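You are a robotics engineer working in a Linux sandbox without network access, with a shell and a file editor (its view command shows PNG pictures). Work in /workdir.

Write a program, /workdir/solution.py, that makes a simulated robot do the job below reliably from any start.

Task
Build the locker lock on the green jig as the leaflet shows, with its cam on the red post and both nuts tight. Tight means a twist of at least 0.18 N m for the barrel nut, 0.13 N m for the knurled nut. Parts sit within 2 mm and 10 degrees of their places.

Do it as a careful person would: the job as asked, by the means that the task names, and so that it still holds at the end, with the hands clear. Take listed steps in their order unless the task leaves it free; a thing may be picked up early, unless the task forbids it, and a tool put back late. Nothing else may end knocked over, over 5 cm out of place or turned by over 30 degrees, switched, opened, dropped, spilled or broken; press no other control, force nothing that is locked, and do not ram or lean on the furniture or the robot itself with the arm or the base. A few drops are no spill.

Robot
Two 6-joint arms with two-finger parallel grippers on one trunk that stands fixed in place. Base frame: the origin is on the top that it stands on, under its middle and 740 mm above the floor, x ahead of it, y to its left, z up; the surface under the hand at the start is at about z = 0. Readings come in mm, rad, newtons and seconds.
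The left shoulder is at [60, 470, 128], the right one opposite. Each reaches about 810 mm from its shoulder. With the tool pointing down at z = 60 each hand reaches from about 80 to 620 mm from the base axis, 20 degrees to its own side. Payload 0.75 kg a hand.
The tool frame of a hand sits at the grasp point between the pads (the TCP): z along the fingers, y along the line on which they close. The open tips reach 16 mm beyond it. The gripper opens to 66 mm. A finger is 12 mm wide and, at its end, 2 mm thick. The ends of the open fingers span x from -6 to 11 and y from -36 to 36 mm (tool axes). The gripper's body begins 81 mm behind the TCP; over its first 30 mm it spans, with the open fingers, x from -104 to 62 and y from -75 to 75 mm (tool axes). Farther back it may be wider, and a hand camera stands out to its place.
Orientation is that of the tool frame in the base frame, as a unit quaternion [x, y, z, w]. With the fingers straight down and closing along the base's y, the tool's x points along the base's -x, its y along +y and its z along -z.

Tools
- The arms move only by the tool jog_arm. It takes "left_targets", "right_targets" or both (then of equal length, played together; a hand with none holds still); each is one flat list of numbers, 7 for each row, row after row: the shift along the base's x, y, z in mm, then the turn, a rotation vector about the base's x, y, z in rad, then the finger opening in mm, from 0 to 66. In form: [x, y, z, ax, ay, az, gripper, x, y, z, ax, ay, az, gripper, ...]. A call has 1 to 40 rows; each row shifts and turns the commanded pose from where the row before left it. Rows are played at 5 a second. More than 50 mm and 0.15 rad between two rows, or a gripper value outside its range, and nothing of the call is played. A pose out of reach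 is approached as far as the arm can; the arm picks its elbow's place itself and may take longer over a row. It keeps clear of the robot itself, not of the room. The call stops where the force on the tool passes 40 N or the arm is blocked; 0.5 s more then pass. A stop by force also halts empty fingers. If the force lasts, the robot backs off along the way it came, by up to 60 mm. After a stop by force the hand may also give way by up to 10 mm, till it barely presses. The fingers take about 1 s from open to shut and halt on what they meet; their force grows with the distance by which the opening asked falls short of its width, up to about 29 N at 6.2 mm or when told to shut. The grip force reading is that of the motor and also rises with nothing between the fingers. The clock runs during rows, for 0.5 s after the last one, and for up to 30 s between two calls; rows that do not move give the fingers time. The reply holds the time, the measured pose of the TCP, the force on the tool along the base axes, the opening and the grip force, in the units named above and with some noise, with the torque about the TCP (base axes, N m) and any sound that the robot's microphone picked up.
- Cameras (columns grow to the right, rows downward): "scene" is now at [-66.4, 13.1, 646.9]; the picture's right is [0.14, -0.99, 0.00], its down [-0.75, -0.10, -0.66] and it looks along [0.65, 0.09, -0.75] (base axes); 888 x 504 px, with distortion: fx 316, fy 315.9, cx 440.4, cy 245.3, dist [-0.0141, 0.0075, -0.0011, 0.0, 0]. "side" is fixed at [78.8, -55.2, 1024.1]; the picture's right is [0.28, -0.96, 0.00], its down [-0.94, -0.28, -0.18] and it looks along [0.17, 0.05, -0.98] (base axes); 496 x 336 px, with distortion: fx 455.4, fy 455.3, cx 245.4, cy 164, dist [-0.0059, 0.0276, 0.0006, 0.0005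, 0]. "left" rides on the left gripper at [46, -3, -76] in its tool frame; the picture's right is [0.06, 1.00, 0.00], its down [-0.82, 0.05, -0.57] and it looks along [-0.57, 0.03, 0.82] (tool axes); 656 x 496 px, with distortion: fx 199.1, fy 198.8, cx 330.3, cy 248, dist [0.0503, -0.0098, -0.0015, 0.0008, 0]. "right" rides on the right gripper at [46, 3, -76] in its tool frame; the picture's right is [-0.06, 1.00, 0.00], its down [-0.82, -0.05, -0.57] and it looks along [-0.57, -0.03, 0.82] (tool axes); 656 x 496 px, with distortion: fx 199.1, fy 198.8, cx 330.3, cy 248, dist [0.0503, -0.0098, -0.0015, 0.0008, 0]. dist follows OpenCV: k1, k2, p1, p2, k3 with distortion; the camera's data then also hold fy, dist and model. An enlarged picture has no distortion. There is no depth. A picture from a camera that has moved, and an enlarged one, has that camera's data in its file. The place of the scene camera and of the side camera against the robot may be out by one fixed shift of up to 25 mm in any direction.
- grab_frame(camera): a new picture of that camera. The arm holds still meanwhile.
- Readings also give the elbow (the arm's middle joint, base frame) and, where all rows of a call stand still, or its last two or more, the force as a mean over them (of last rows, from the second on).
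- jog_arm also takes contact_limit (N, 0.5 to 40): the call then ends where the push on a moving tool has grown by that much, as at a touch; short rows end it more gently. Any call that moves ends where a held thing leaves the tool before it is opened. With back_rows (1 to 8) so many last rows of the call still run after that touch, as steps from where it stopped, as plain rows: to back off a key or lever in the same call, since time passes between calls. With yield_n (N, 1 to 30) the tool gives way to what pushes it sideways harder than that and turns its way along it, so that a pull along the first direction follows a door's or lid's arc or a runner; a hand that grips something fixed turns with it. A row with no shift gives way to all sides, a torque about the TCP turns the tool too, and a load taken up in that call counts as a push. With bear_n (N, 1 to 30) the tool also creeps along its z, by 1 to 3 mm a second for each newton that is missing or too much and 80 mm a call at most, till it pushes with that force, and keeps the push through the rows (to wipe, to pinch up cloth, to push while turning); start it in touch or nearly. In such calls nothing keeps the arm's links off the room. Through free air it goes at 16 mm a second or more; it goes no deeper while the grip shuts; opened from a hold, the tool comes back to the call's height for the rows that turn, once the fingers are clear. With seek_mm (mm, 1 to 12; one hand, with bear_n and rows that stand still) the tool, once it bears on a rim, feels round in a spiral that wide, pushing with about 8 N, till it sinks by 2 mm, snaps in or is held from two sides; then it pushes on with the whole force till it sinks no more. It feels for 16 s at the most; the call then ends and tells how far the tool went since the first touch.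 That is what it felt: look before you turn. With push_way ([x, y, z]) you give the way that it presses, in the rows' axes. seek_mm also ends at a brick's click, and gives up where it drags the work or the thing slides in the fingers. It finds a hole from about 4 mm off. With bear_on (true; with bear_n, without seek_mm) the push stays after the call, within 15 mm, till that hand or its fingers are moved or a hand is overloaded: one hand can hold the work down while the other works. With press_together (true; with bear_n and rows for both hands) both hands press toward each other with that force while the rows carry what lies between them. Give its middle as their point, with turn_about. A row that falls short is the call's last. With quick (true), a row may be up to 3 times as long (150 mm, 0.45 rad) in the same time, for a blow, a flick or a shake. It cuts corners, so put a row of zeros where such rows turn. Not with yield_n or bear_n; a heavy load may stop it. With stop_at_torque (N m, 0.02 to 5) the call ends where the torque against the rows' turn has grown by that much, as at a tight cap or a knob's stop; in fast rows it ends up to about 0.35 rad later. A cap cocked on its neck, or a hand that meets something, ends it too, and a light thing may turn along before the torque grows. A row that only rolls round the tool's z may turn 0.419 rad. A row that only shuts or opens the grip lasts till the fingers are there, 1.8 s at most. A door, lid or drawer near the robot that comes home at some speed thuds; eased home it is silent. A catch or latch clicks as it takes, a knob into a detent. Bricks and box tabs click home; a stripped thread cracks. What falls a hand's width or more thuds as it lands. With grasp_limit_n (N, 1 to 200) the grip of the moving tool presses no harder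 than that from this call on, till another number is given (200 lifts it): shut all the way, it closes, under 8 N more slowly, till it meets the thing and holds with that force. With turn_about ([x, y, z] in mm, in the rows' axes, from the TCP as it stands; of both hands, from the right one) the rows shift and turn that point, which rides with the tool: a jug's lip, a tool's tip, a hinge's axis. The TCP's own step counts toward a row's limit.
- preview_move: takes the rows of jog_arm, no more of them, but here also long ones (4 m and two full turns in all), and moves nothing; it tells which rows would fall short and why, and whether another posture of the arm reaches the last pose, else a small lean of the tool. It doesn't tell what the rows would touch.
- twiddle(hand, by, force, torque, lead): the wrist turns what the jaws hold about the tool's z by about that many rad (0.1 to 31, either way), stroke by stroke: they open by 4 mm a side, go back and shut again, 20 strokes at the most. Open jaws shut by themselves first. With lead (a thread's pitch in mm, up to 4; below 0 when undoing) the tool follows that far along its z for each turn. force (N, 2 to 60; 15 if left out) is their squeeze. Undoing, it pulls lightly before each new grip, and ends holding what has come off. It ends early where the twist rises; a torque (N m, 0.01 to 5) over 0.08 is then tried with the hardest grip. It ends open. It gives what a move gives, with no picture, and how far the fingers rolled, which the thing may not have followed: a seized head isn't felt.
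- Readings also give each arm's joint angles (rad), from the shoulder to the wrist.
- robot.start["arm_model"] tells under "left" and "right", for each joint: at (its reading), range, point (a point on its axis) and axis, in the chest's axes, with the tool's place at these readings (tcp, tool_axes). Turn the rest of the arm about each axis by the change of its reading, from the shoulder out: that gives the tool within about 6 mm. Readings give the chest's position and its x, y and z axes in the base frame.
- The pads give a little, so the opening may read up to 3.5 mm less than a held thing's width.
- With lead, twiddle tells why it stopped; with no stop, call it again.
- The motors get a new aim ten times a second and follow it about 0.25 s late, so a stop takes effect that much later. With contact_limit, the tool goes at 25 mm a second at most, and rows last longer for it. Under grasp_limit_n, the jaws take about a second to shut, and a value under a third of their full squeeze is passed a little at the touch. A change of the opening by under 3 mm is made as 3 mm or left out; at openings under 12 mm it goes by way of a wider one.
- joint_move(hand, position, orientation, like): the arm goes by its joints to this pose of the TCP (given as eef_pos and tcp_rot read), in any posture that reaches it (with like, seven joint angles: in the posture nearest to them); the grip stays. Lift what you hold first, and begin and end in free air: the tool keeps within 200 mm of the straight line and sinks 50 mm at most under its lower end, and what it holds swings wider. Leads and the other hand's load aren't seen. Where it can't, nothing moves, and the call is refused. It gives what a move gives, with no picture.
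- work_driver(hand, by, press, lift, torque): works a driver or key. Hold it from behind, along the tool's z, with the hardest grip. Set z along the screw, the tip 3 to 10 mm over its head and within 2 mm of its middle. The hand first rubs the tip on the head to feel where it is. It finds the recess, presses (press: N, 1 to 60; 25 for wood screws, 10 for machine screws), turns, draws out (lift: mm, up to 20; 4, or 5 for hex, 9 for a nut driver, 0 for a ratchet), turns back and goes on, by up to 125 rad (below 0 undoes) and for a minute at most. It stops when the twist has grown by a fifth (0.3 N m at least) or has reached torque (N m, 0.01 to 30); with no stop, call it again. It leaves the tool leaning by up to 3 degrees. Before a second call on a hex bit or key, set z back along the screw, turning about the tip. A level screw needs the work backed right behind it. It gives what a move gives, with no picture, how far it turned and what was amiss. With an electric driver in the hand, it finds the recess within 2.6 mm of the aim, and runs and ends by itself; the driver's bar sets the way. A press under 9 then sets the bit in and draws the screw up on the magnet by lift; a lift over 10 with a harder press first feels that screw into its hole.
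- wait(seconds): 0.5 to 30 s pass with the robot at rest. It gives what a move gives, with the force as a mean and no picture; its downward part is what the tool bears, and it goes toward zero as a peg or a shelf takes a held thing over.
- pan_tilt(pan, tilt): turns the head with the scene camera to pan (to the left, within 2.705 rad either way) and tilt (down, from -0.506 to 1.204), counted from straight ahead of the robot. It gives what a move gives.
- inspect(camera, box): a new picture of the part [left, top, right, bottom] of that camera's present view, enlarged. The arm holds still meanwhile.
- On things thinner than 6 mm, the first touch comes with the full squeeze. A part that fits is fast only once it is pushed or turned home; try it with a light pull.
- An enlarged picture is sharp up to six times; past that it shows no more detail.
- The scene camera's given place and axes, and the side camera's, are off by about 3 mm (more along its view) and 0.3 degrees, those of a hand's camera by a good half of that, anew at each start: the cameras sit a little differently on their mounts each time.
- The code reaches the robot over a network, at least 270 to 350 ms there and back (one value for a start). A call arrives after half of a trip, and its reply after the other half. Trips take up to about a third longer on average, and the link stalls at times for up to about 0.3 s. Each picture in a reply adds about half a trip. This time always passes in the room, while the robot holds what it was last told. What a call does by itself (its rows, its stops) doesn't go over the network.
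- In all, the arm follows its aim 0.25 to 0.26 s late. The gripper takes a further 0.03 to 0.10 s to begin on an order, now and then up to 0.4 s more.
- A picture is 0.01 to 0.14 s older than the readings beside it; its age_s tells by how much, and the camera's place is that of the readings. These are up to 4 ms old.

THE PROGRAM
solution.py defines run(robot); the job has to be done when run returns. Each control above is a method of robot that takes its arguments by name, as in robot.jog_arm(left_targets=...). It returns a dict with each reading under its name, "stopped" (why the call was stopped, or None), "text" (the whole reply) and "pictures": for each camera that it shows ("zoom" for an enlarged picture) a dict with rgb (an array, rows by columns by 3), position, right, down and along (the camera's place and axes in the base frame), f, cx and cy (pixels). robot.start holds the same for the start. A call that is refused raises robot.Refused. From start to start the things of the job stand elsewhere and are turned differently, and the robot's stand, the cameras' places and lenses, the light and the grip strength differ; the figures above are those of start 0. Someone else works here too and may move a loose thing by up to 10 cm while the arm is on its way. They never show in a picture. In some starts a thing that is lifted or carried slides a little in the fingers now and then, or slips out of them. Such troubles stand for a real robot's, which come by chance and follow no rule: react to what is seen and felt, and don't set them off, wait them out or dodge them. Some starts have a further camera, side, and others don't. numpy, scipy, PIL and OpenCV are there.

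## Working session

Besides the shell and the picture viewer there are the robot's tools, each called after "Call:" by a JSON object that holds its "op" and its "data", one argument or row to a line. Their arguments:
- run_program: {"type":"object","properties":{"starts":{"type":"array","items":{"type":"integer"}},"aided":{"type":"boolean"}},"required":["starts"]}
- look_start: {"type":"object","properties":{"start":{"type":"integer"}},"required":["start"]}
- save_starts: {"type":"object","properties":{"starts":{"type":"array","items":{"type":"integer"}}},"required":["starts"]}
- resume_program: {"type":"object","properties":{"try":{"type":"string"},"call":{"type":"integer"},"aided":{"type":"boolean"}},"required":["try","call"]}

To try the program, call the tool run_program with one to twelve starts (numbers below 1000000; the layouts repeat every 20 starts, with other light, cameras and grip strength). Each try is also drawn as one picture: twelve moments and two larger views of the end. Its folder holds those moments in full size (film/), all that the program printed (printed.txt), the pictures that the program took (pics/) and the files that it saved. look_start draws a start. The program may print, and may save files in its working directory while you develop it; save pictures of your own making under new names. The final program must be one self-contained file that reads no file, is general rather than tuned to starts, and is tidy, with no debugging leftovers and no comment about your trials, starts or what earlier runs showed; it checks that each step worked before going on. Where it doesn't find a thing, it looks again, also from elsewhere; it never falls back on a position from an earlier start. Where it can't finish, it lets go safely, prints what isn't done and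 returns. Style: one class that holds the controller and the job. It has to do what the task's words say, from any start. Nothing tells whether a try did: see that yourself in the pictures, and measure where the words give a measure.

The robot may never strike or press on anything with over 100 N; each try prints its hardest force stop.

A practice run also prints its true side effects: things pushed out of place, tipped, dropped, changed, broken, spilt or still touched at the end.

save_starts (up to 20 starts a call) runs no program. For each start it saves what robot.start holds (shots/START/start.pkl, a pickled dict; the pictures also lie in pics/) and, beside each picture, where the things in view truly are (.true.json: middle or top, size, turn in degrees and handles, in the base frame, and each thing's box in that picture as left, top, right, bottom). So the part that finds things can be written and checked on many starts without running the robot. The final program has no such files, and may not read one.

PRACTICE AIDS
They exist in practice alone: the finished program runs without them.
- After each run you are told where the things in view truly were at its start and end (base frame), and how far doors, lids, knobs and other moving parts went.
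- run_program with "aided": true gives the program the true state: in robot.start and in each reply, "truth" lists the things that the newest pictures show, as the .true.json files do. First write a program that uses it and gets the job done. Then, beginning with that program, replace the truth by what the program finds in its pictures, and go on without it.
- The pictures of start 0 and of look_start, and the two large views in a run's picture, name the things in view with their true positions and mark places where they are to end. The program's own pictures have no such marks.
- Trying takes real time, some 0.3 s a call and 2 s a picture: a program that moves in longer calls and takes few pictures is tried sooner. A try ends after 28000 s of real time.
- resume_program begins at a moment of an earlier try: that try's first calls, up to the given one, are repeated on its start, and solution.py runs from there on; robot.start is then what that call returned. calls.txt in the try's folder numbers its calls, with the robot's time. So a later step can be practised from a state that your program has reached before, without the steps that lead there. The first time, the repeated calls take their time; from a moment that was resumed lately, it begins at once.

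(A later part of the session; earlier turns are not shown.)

View /tmp/m0.png

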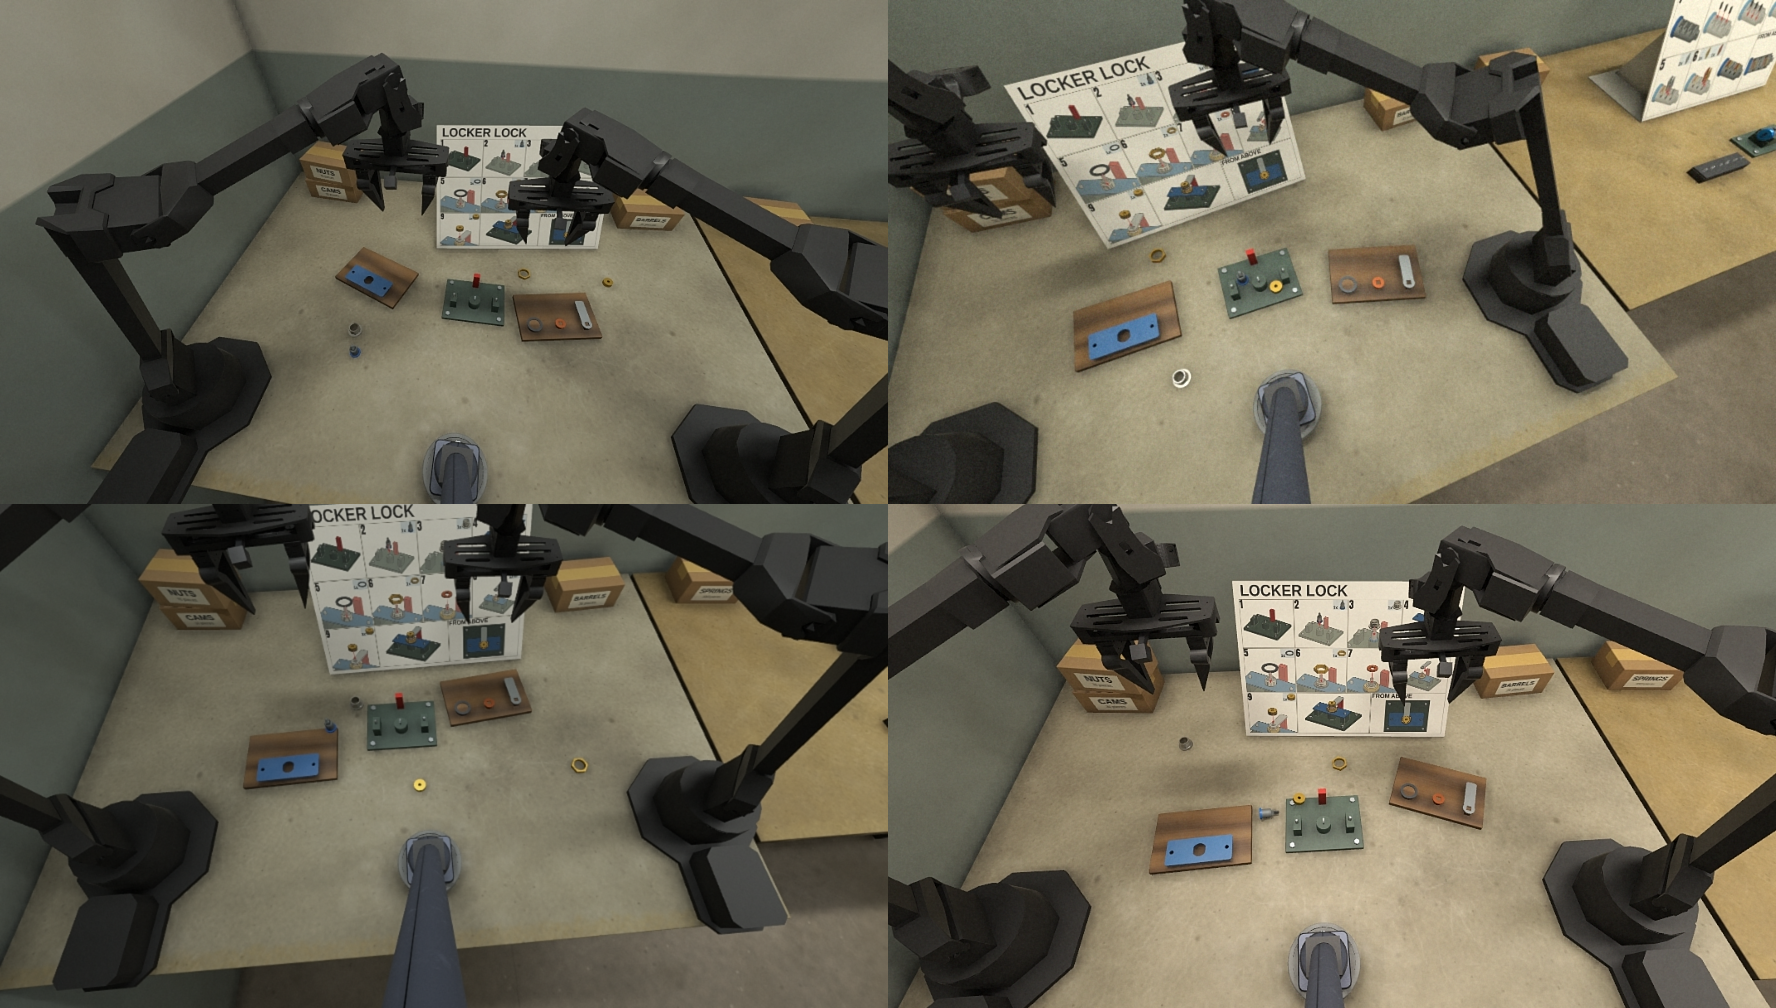

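View /tmp/m4.png

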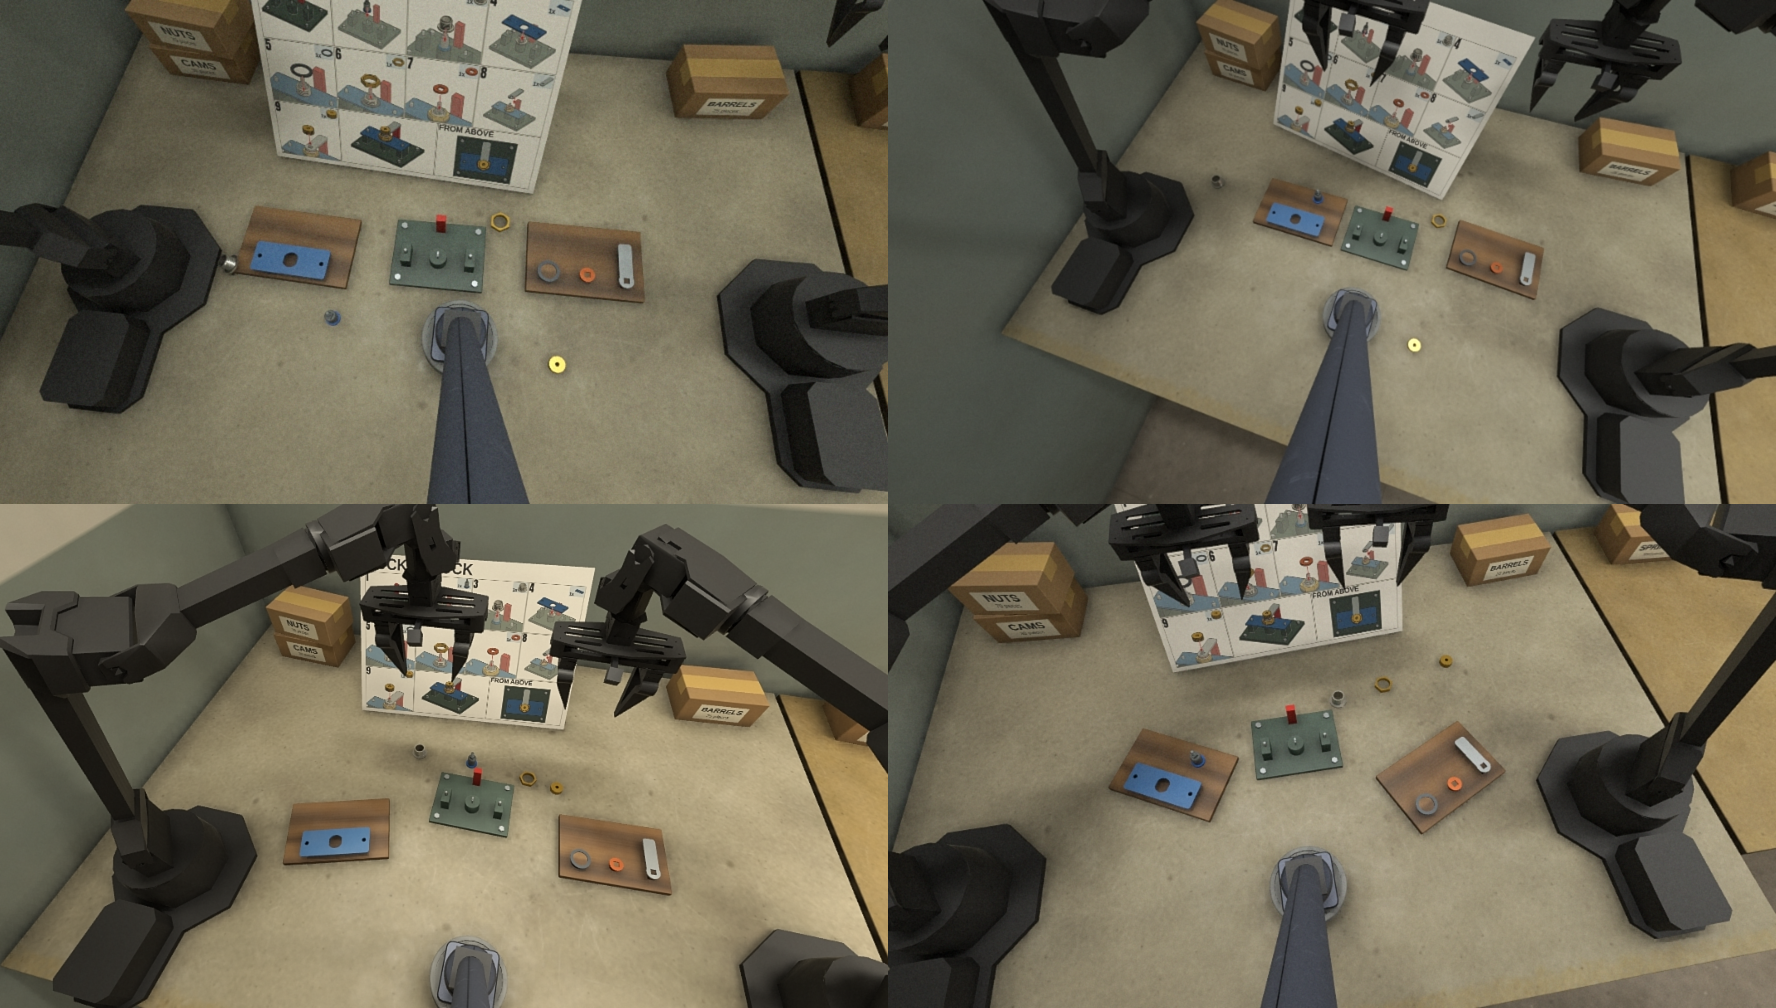

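View /tmp/m8.png

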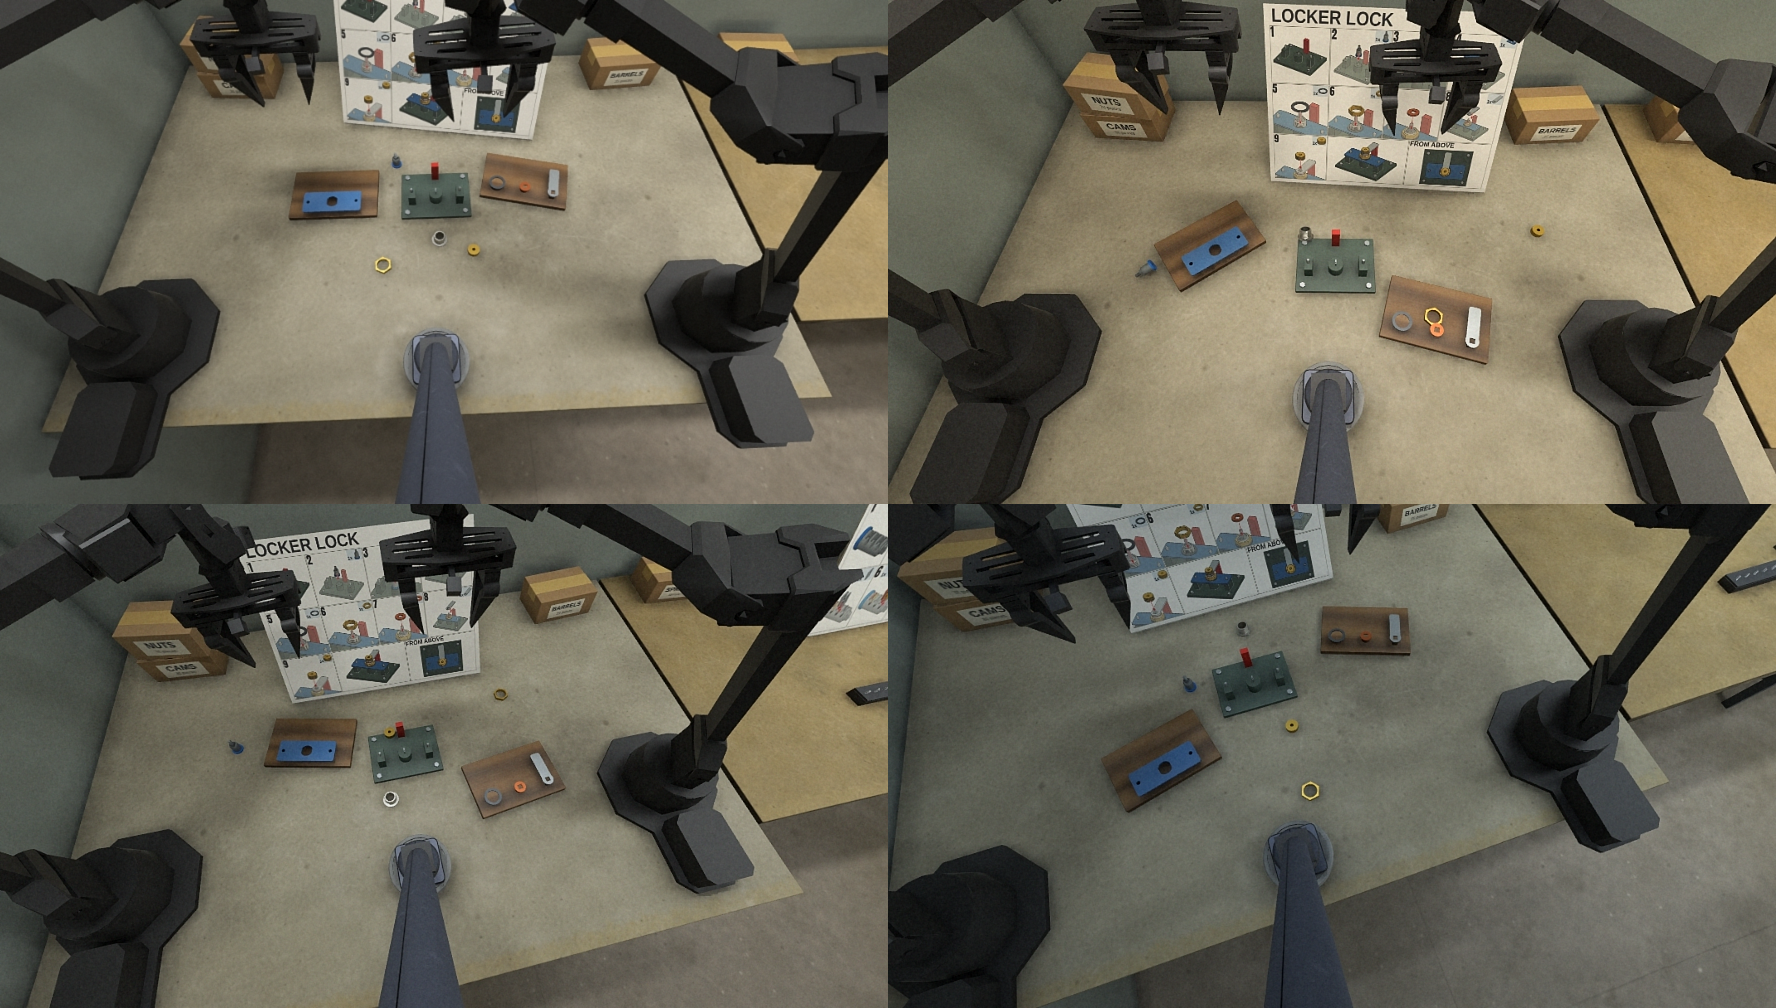

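View /tmp/m12.png

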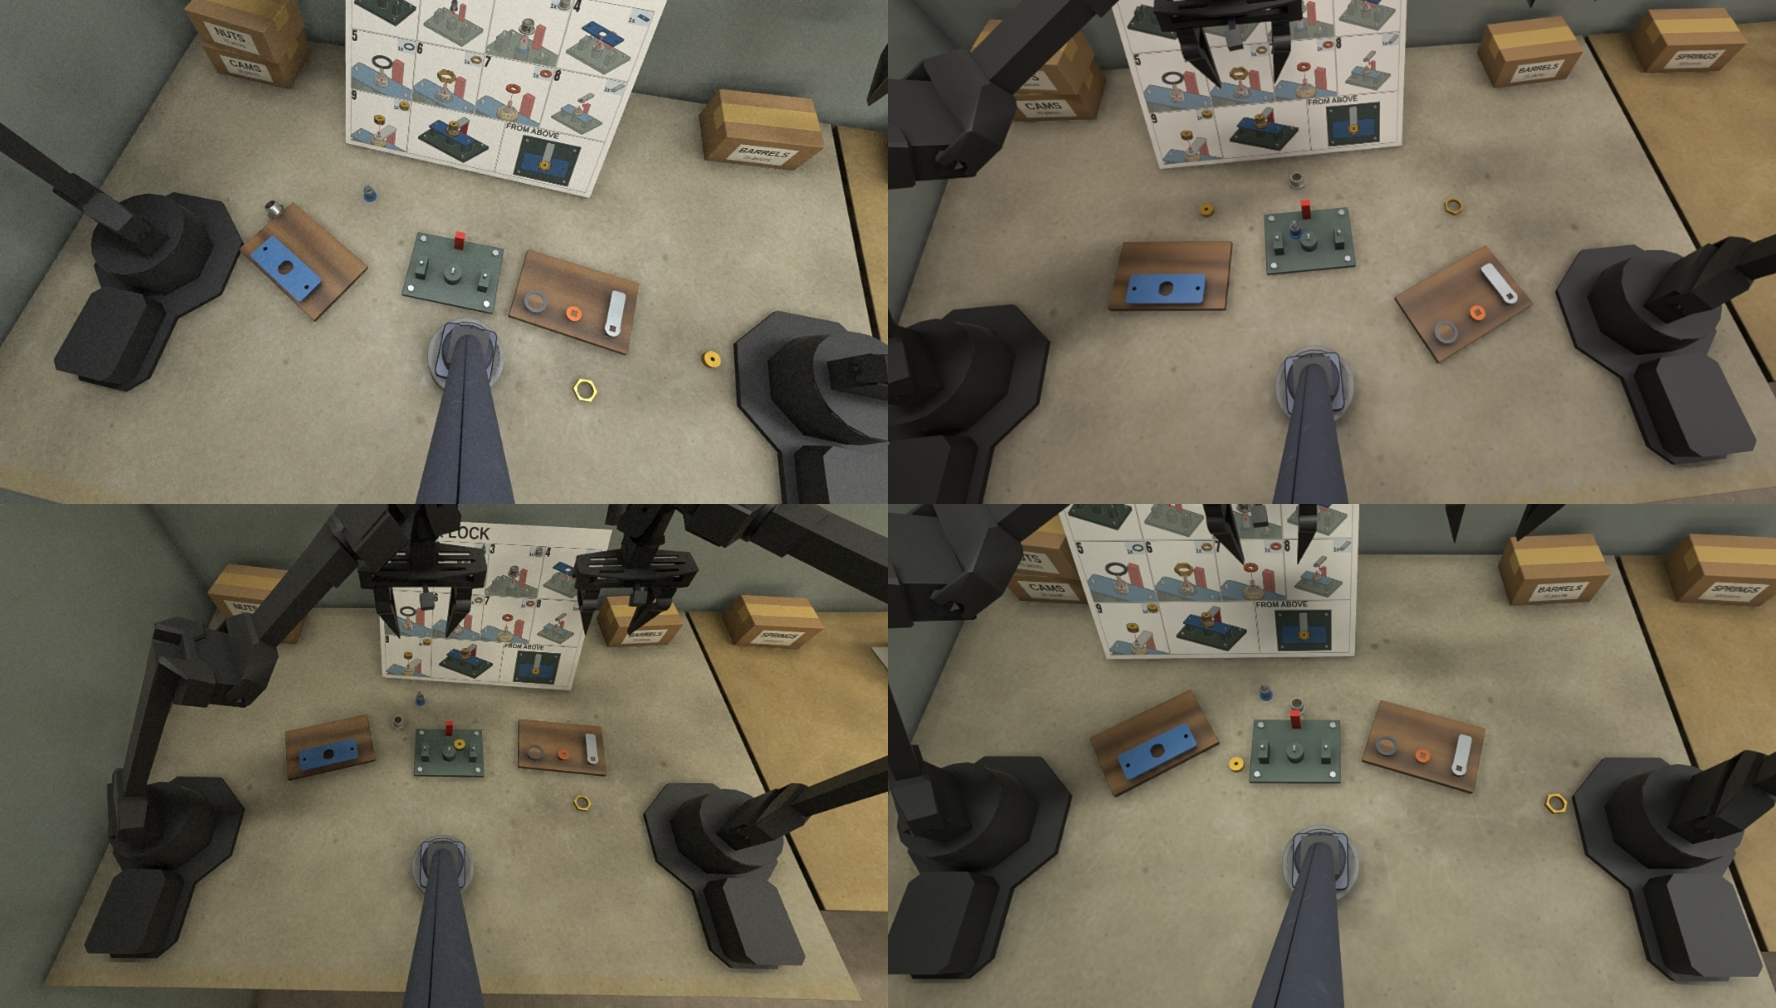

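View /tmp/m16.png

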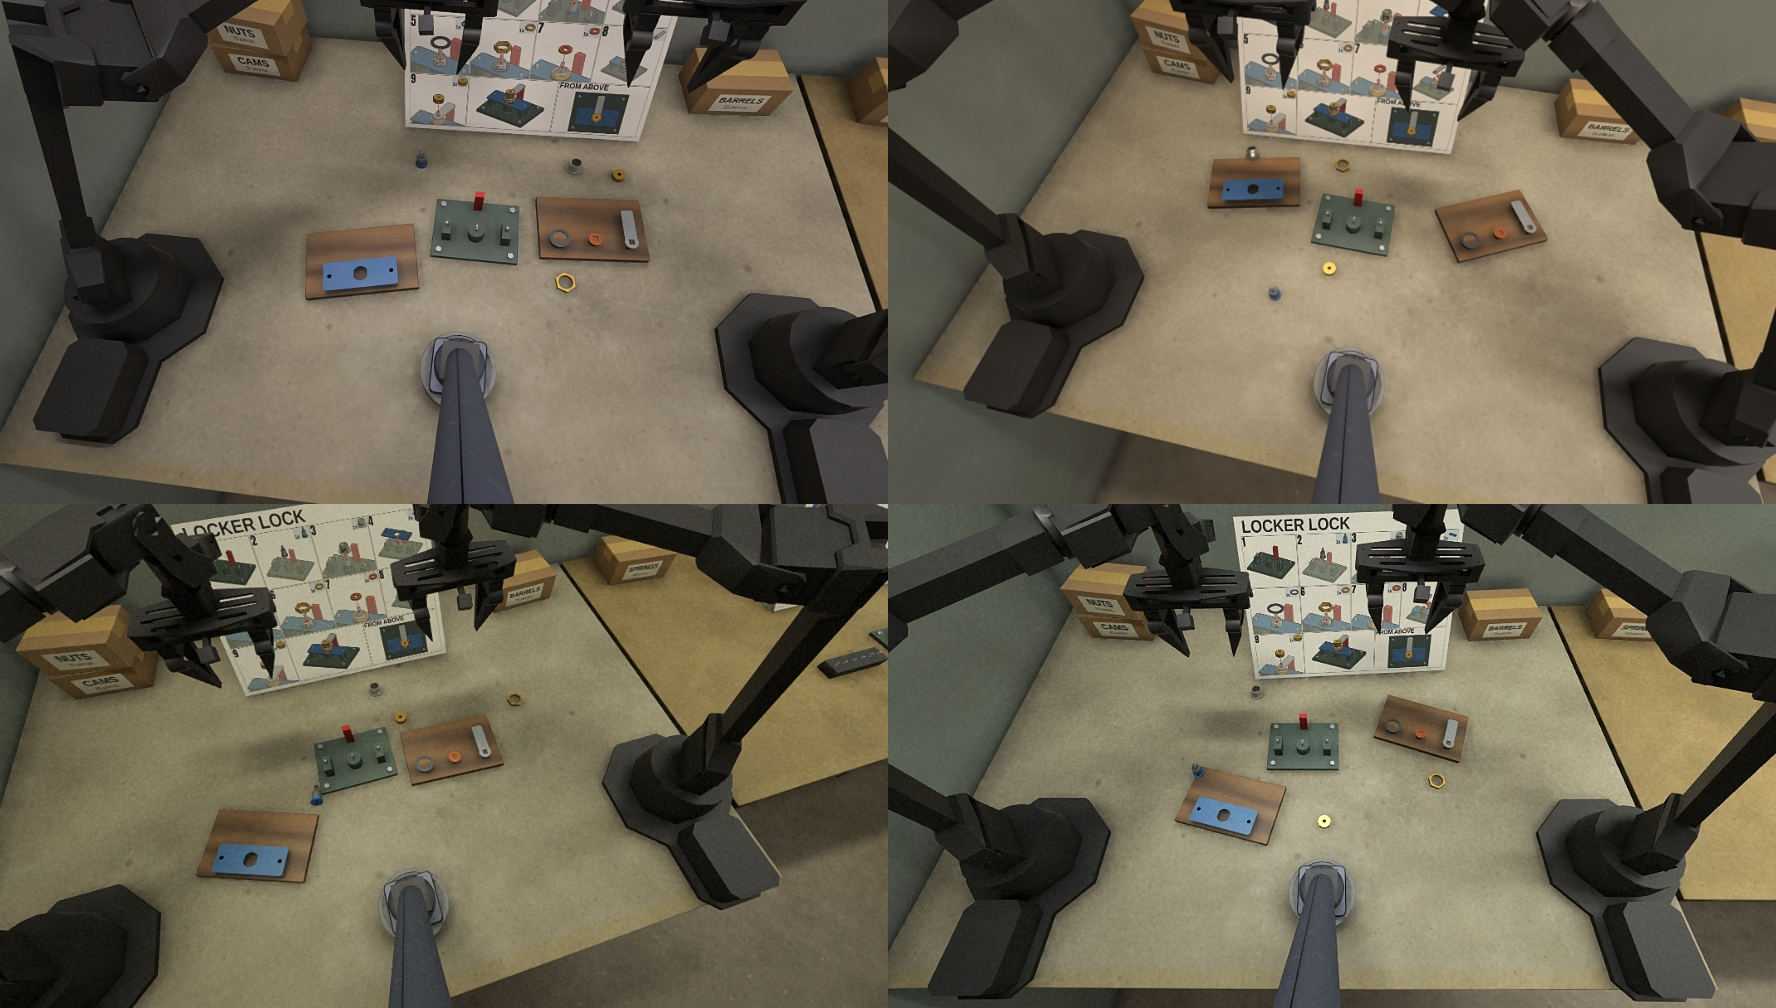

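```bash
cd /workdir; python3 - <<'E'
import json,glob
for s in (3,4,9,12,17,18):
    for t in json.load(open(f'shots/{s}/pics/000_scene.true.json'))['things']:
        if t['tilt']: print(s,t)
E
cat > solution.py <<'E'
import numpy as np, time
def run(robot):
    print([m for m in dir(robot) if not m.startswith('_')])
    r=robot.jog_arm(left_targets=[0,40,0,0,0,0,66]*6,right_targets=[0,-45,0,0,0,0,66]*6)
    print(r['text'], list(r['pictures']), list(r))
    for box in ([430,120,610,255],[432,138,522,180],[518,138,608,180],[432,175,522,215],[518,175,608,215],[432,208,530,252],[518,208,608,252],
                [435,268,515,330],[335,315,380,362],[330,245,420,310],[510,285,606,345],[505,260,545,290],[590,268,626,296]):
        t=time.time()
        r=robot.inspect(camera='scene',box=box)
        p=r['pictures']['zoom']
        print(time.time()-t,r.get('clock'),p['rgb'].shape,{k:v for k,v in p.items() if k!='rgb'})
    print(r['text'],list(r))
    r=robot.grab_frame(camera='left'); print(r['text'],list(r))
E
```

```text
3 {'name': 'locker plug', 'centre': [249.0, 88.0, 8.0], 'size': [21.0, 21.0, 35.0], 'yaw': 179.0, 'tilt': 99, 'foot_top_z': [-9.0, 25.0], 'box': [371, 303, 391, 316]}
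3 {'name': 'knurled nut', 'centre': [271.0, 33.0, 15.0], 'size': [22.0, 22.0, 9.0], 'yaw': 148.0, 'tilt': 12, 'foot_top_z': [7.0, 22.0], 'box': [405, 289, 417, 301]}
4 {'name': 'threaded barrel', 'centre': [80.0, 347.0, 15.0], 'size': [29.0, 29.0, 17.0], 'yaw': -20.0, 'tilt': 31, 'foot_top_z': [-2.0, 31.0], 'box': [218, 254, 239, 273]}
9 {'name': 'locker plug', 'centre': [208.0, 322.0, 8.0], 'size': [21.0, 21.0, 35.0], 'yaw': 67.0, 'tilt': 99, 'foot_top_z': [-7.0, 23.0], 'box': [247, 259, 269, 278]}
9 {'name': 'threaded barrel', 'centre': [283.0, 45.0, 15.0], 'size': [29.0, 29.0, 17.0], 'yaw': -128.0, 'tilt': 31, 'foot_top_z': [-3.0, 32.0], 'box': [410, 226, 425, 241]}
12 {'name': 'threaded barrel', 'centre': [166.0, 340.0, 14.0], 'size': [29.0, 29.0, 17.0], 'yaw': -13.0, 'tilt': 27, 'foot_top_z': [-2.0, 30.0], 'box': [264, 200, 284, 219]}
17 {'name': 'threaded barrel', 'centre': [388.0, 263.0, 14.0], 'size': [29.0, 29.0, 17.0], 'yaw': 162.0, 'tilt': 28, 'foot_top_z': [-2.0, 31.0], 'box': [357, 146, 372, 159]}
18 {'name': 'locker plug', 'centre': [225.0, 116.0, 8.0], 'size': [21.0, 21.0, 35.0], 'yaw': -97.0, 'tilt': 99, 'foot_top_z': [-8.0, 25.0], 'box': [310, 281, 323, 302]}
```

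Call:
{"op": "run_program", "data": {
  "starts": [0],
  "aided": true
}}

```text
start 0: the program ran to its end; ended at 9 s after 15 calls; force stops 0; side effects: none; picture: runs/002_start0/film.png
truly, at the start (base frame, mm): locker plug middle [173.0, 222.0, 17.0], turned -6.0 degrees; threaded barrel middle [219.0, 237.0, 9.0], turned 173.0 degrees; door plate middle [337.0, 238.0, 21.0], turned -112.0 degrees; large washer middle [277.0, -140.0, 20.0], turned -80.0 degrees; drive washer middle [287.0, -194.0, 20.0], turned -80.0 degrees; locking cam middle [315.0, -245.0, 21.0], turned -80.0 degrees; barrel nut middle [420.0, -125.0, 4.0], turned -144.0 degrees; knurled nut middle [421.0, -323.0, 5.0], turned -96.0 degrees; washer board middle [312.0, -190.0, 10.0], turned -80.0 degrees; leaflet middle [594.0, -98.0, 133.0], turned -82.0 degrees; locker parts board middle [363.0, 228.0, 10.0], turned -112.0 degrees
truly, at the end (base frame, mm): locker plug middle [173.0, 222.0, 17.0], turned -6.0 degrees; threaded barrel middle [219.0, 237.0, 9.0], turned 173.0 degrees; door plate middle [337.0, 238.0, 21.0], turned -112.0 degrees; large washer middle [277.0, -140.0, 20.0], turned -80.0 degrees; drive washer middle [287.0, -194.0, 20.0], turned -80.0 degrees; locking cam middle [315.0, -245.0, 21.0], turned -80.0 degrees; barrel nut middle [420.0, -125.0, 4.0], turned -144.0 degrees; knurled nut middle [421.0, -323.0, 5.0], turned -96.0 degrees; washer board middle [312.0, -190.0, 10.0], turned -80.0 degrees; locker parts board middle [363.0, 228.0, 10.0], turned -112.0 degrees; sealed carton middle [670.0, 424.0, 98.0], turned -99.0 degrees; sealed carton middle [670.0, -460.0, 33.0], turned -86.0 degrees; leaflet middle [594.0, -98.0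, 133.0], turned -82.0 degrees; sealed carton middle [670.0, 430.0, 33.0], turned -94.0 degrees
own': array([-0.7457, -0.1044, -0.6581]), 'along': array([ 0.6517,  0.0913, -0.753 ]), 'f': 3099.4, 'cx': -761.6, 'cy': 746.0, 'age_s': 0.04}
0.9374167919158936 None (505, 888, 3) {'position': array([-66.4,  13.2, 646.9]), 'right': array([ 0.1387, -0.9903,  0.    ]), 'down': array([-0.7457, -0.1044, -0.6581]), 'along': array([ 0.6517,  0.0913, -0.753 ]), 'f': 2860.2, 'cx': 76.0, 'cy': 390.5, 'age_s': 0.043}
0.9152696132659912 None (505, 888, 3) {'position': array([-66.4,  13.2, 646.9]), 'right': array([ 0.1387, -0.9903,  0.    ]), 'down': array([-0.7457, -0.1044, -0.6581]), 'along': array([ 0.6517,  0.0913, -0.753 ]), 'f': 3099.4, 'cx': -761.6, 'cy': 402.0, 'age_s': 0.046}
1.1590986251831055 None (505, 888, 3) {'position': array([-66.4,  13.2, 646.9]), 'right': array([ 0.1387, -0.9903,  0.    ]), 'down': array([-0.7457, -0.1044, -0.6581]), 'along': array([ 0.6517,  0.0913, -0.753 ]), 'f': 2562.3, 'cx': 162.9, 'cy': -184.3, 'age_s': 0.04}
0.9318618774414062 None (505, 888, 3) {'position': array([-66.4,  13.2, 646.9]), 'right': array([ 0.1387, -0.9903,  0.    ]), 'down': array([-0.7457, -0.1044, -0.6581]), 'along': array([ 0.6517,  0.0913, -0.753 ]), 'f': 3368.3, 'cx': 1330.0, 'cy': -745.2, 'age_s': 0.037}
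0.8693742752075195 None (505, 888, 3) {'position': array([-66.4,  13.2, 646.9]), 'right': array([ 0.1387, -0.9903,  0.    ]), 'down': array([-0.7457, -0.1044, -0.6581]), 'along': array([ 0.6517,  0.0913, -0.753 ]), 'f': 2444.6, 'cx': 950.8, 'cy': 2.5, 'age_s': 0.037}
0.9564878940582275 None (505, 888, 3) {'position': array([-66.4,  13.2, 646.9]), 'right': array([ 0.1387, -0.9903,  0.    ]), 'down': array([-0.7457, -0.1044, -0.6581]), 'along': array([ 0.6517,  0.0913, -0.753 ]), 'f': 2632.6, 'cx': -539.4, 'cy': -331.5, 'age_s': 0.02}
0.8741166591644287 None (505, 888, 3) {'position': array([-66.4,  13.2, 646.9]), 'right': array([ 0.1387, -0.9903,  0.    ]), 'down': array([-0.7457, -0.1044, -0.6581]), 'along': array([ 0.6517,  0.0913, -0.753 ]), 'f': 4852.0, 'cx': -856.8, 'cy': -205.2, 'age_s': 0.02}
0.8989019393920898 None (505, 888, 3) {'position': array([-66.4,  13.2, 646.9]), 'right': array([ 0.1387, -0.9903,  0.    ]), 'down': array([-0.7457, -0.1044, -0.6581]), 'along': array([ 0.6517,  0.0913, -0.753 ]), 'f': 4852.0, 'cx': -2139.0, 'cy': -315.7, 'age_s': 0.02}
15.35 times; it has an f, cx and cy of its own ['stopped', 'text', '15.35 times; it has an f, cx and cy of its own', 'truth', 'pictures']
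taken ['stopped', 'text', 'taken', 'truth', 'pictures']
```

```bash
cd /workdir; ls -R runs/002_start0; head -c 2500 runs/002_start0/printed.txt; cat runs/002_start0/calls.txt | cut -c1-200
```

```text
runs/002_start0:
calls.txt
film
film.png
pics
printed.txt
solution.py

runs/002_start0/film:
00_0s.png
01_0s.png
02_0s.png
03_5s.png
04_5s.png
05_5s.png
06_5s.png
07_5s.png
08_5s.png
09_9s.png
10_9s.png
11_9s.png

runs/002_start0/pics:
000_left.json
000_left.png
000_right.json
000_right.png
000_scene.json
000_scene.png
000_side.json
000_side.png
002_zoom.json
002_zoom.png
003_zoom.json
003_zoom.png
004_zoom.json
004_zoom.png
005_zoom.json
005_zoom.png
006_zoom.json
006_zoom.png
007_zoom.json
007_zoom.png
008_zoom.json
008_zoom.png
010_zoom.json
010_zoom.png
011_zoom.json
011_zoom.png
012_zoom.json
012_zoom.png
013_zoom.json
013_zoom.png
014_zoom.json
014_zoom.png
015_zoom.json
015_zoom.png
016_left.json
016_left.png
['Refused', 'start']
clock: 2.0
left_eef_pos: [331.0, 371.5, 281.3]
left_tcp_rot: [0.001, 1.0, 0.001, -0.01]
left_force: [12.2, -4.3, 6.6]
left_wrist_torque: [-0.08, -0.08, 0.04]
left_grip_width: 66.0
left_grasp_force: 0.1
left_joint angles: [0.346, -0.209, 0.0, 1.621, 0.005, 1.749, 0.344]
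left_elbow: [56.1, 471.2, 434.0]
right_eef_pos: [336.3, -383.3, 233.1]
right_tcp_rot: [-0.001, 1.0, 0.002, -0.009]
right_force: [11.4, 4.6, 4.2]
right_wrist_torque: [-0.03, -0.11, -0.01]
right_grip_width: 66.0
right_grasp_force: 0.0
right_joint angles: [0.298, -0.22, 0.0, 1.794, 0.007, 1.583, 0.295]
right_elbow: [52.9, -472.0, 434.0]
left joints allow a turn about the tool's z of: [3.316, -2.618]
right joints allow a turn about the tool's z of: [2.618, -3.316]
chest position: [0.0, 0.1, 128.1]
chest axes: [[1.0, 0.0, 0.0], [0.0, 1.0, 0.0], [0.0, 0.0, 1.0]]
head pan, tilt: [0.14, 0.852] [] ['stopped', 'text', 'clock', 'left_eef_pos', 'left_tcp_rot', 'left_force', 'left_wrist_torque', 'left_grip_width', 'left_grasp_force', 'left_joint angles', 'left_elbow', 'right_eef_pos', 'right_tcp_rot', 'right_force', 'right_wrist_torque', 'right_grip_width', 'right_grasp_force', 'right_joint angles', 'right_elbow', "left joints allow a turn about the tool's z of", "right joints allow a turn about the tool's z of", 'chest position', 'chest axes', 'head pan, tilt', 'truth', 'pictures']
0.9762728214263916 None (505, 888, 3) {'position': array([-66.4,  13.2, 646.9]), 'right': array([ 0.1387, -0.9903,  0.    ]), 'down': array([-0.7457, -0.1044, -0.6581]), 'along': array([ 0.6517,  0.0913, -0.753 ]), 'f': 1177.2, 'cx': 146.1, 'cy': 468.0, 'age_s': 0.033}
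0.7601649761199951 None (505, 888, 3) {'position': array([-66.4,  13.2, 646.9]), 'right': array([ 0.1387, -0.9903,  0.    ]), 'down': array([-0.7457, -0.1044, -0.6581]), 'along': array([ 0.6517,  0.0913, -0.753 ]), 'f': 3113.7, 'cx': 82.7, 'cy': 1103.4, 'age_s': 0.036}
0.7964041233062744 None (505, 888, 3) {'position': array([-66.4,  13.2, 646.9]), 'right': array([ 0.1387, -0.9903,  0.    ]), 'down': array([-0.7457, -0.1044, -0.6581]), 'along': array([ 0.6517,  0.0913, -0.753 ]), 'f': 3099.4, 'cx': -761.6, 'cy': 1100.2, 'age_s': 0.036}
0.8677501678466797 None (505, 888, 3) {'position': array([-66.4,  13.2, 646.9]), 'right': array([ 0.1387, -0.9903,  0.    ]), 'down': array([-0.7457, -0.1044, -0.6581]), 'along': array([ 0.6517,  0.0913, -0.753 ]), 'f': 3113.7, 'cx': 82.7, 'cy': 747.9, 'age_s': 0.04}
0.8638725280761719 None (505, 888, 3) {'po1 2.0 s jog_arm
2 2.3 s inspect
3 2.8 s inspect
4 3.3 s inspect
5 3.8 s inspect
6 4.3 s inspect
7 4.7 s inspect
8 5.2 s inspect
9 5.7 s inspect
10 6.2 s inspect
11 6.7 s inspect
12 7.2 s inspect
13 7.7 s inspect
14 8.2 s inspect
15 8.8 s grab_frame
```

```bash
cd /workdir; mkdir -p tools; cat > tools/mont.py <<'E'
import sys,cv2,numpy as np
# usage: mont.py out cols scale files...
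out,cols,sc=sys.argv[1],int(sys.argv[2]),float(sys.argv[3])
ims=[]
for f in sys.argv[4:]:
    im=cv2.imread(f)
    if im is None: continue
    im=cv2.resize(im,None,fx=sc,fy=sc,interpolation=cv2.INTER_AREA if sc<1 else cv2.INTER_CUBIC)
    cv2.putText(im,f.split('/')[-1][:-4],(3,12),0,0.45,(0,255,255),1)
    ims.append(im)
h=max(i.shape[0] for i in ims);w=max(i.shape[1] for i in ims)
rows=(len(ims)+cols-1)//cols
M=np.zeros((rows*h,cols*w,3),np.uint8)
for k,i in enumerate(ims): M[k//cols*h:k//cols*h+i.shape[0],k%cols*w:k%cols*w+i.shape[1]]=i
cv2.imwrite(out,M);print(M.shape)
E
P=runs/002_start0/pics; python3 tools/mont.py /tmp/a.png 2 1 $P/00[3-8]_zoom.png;  python3 tools/mont.py /tmp/b.png 2 1 $P/01[0-5]_zoom.png
```

```text
(1515, 1776, 3)
(1515, 1776, 3)
```

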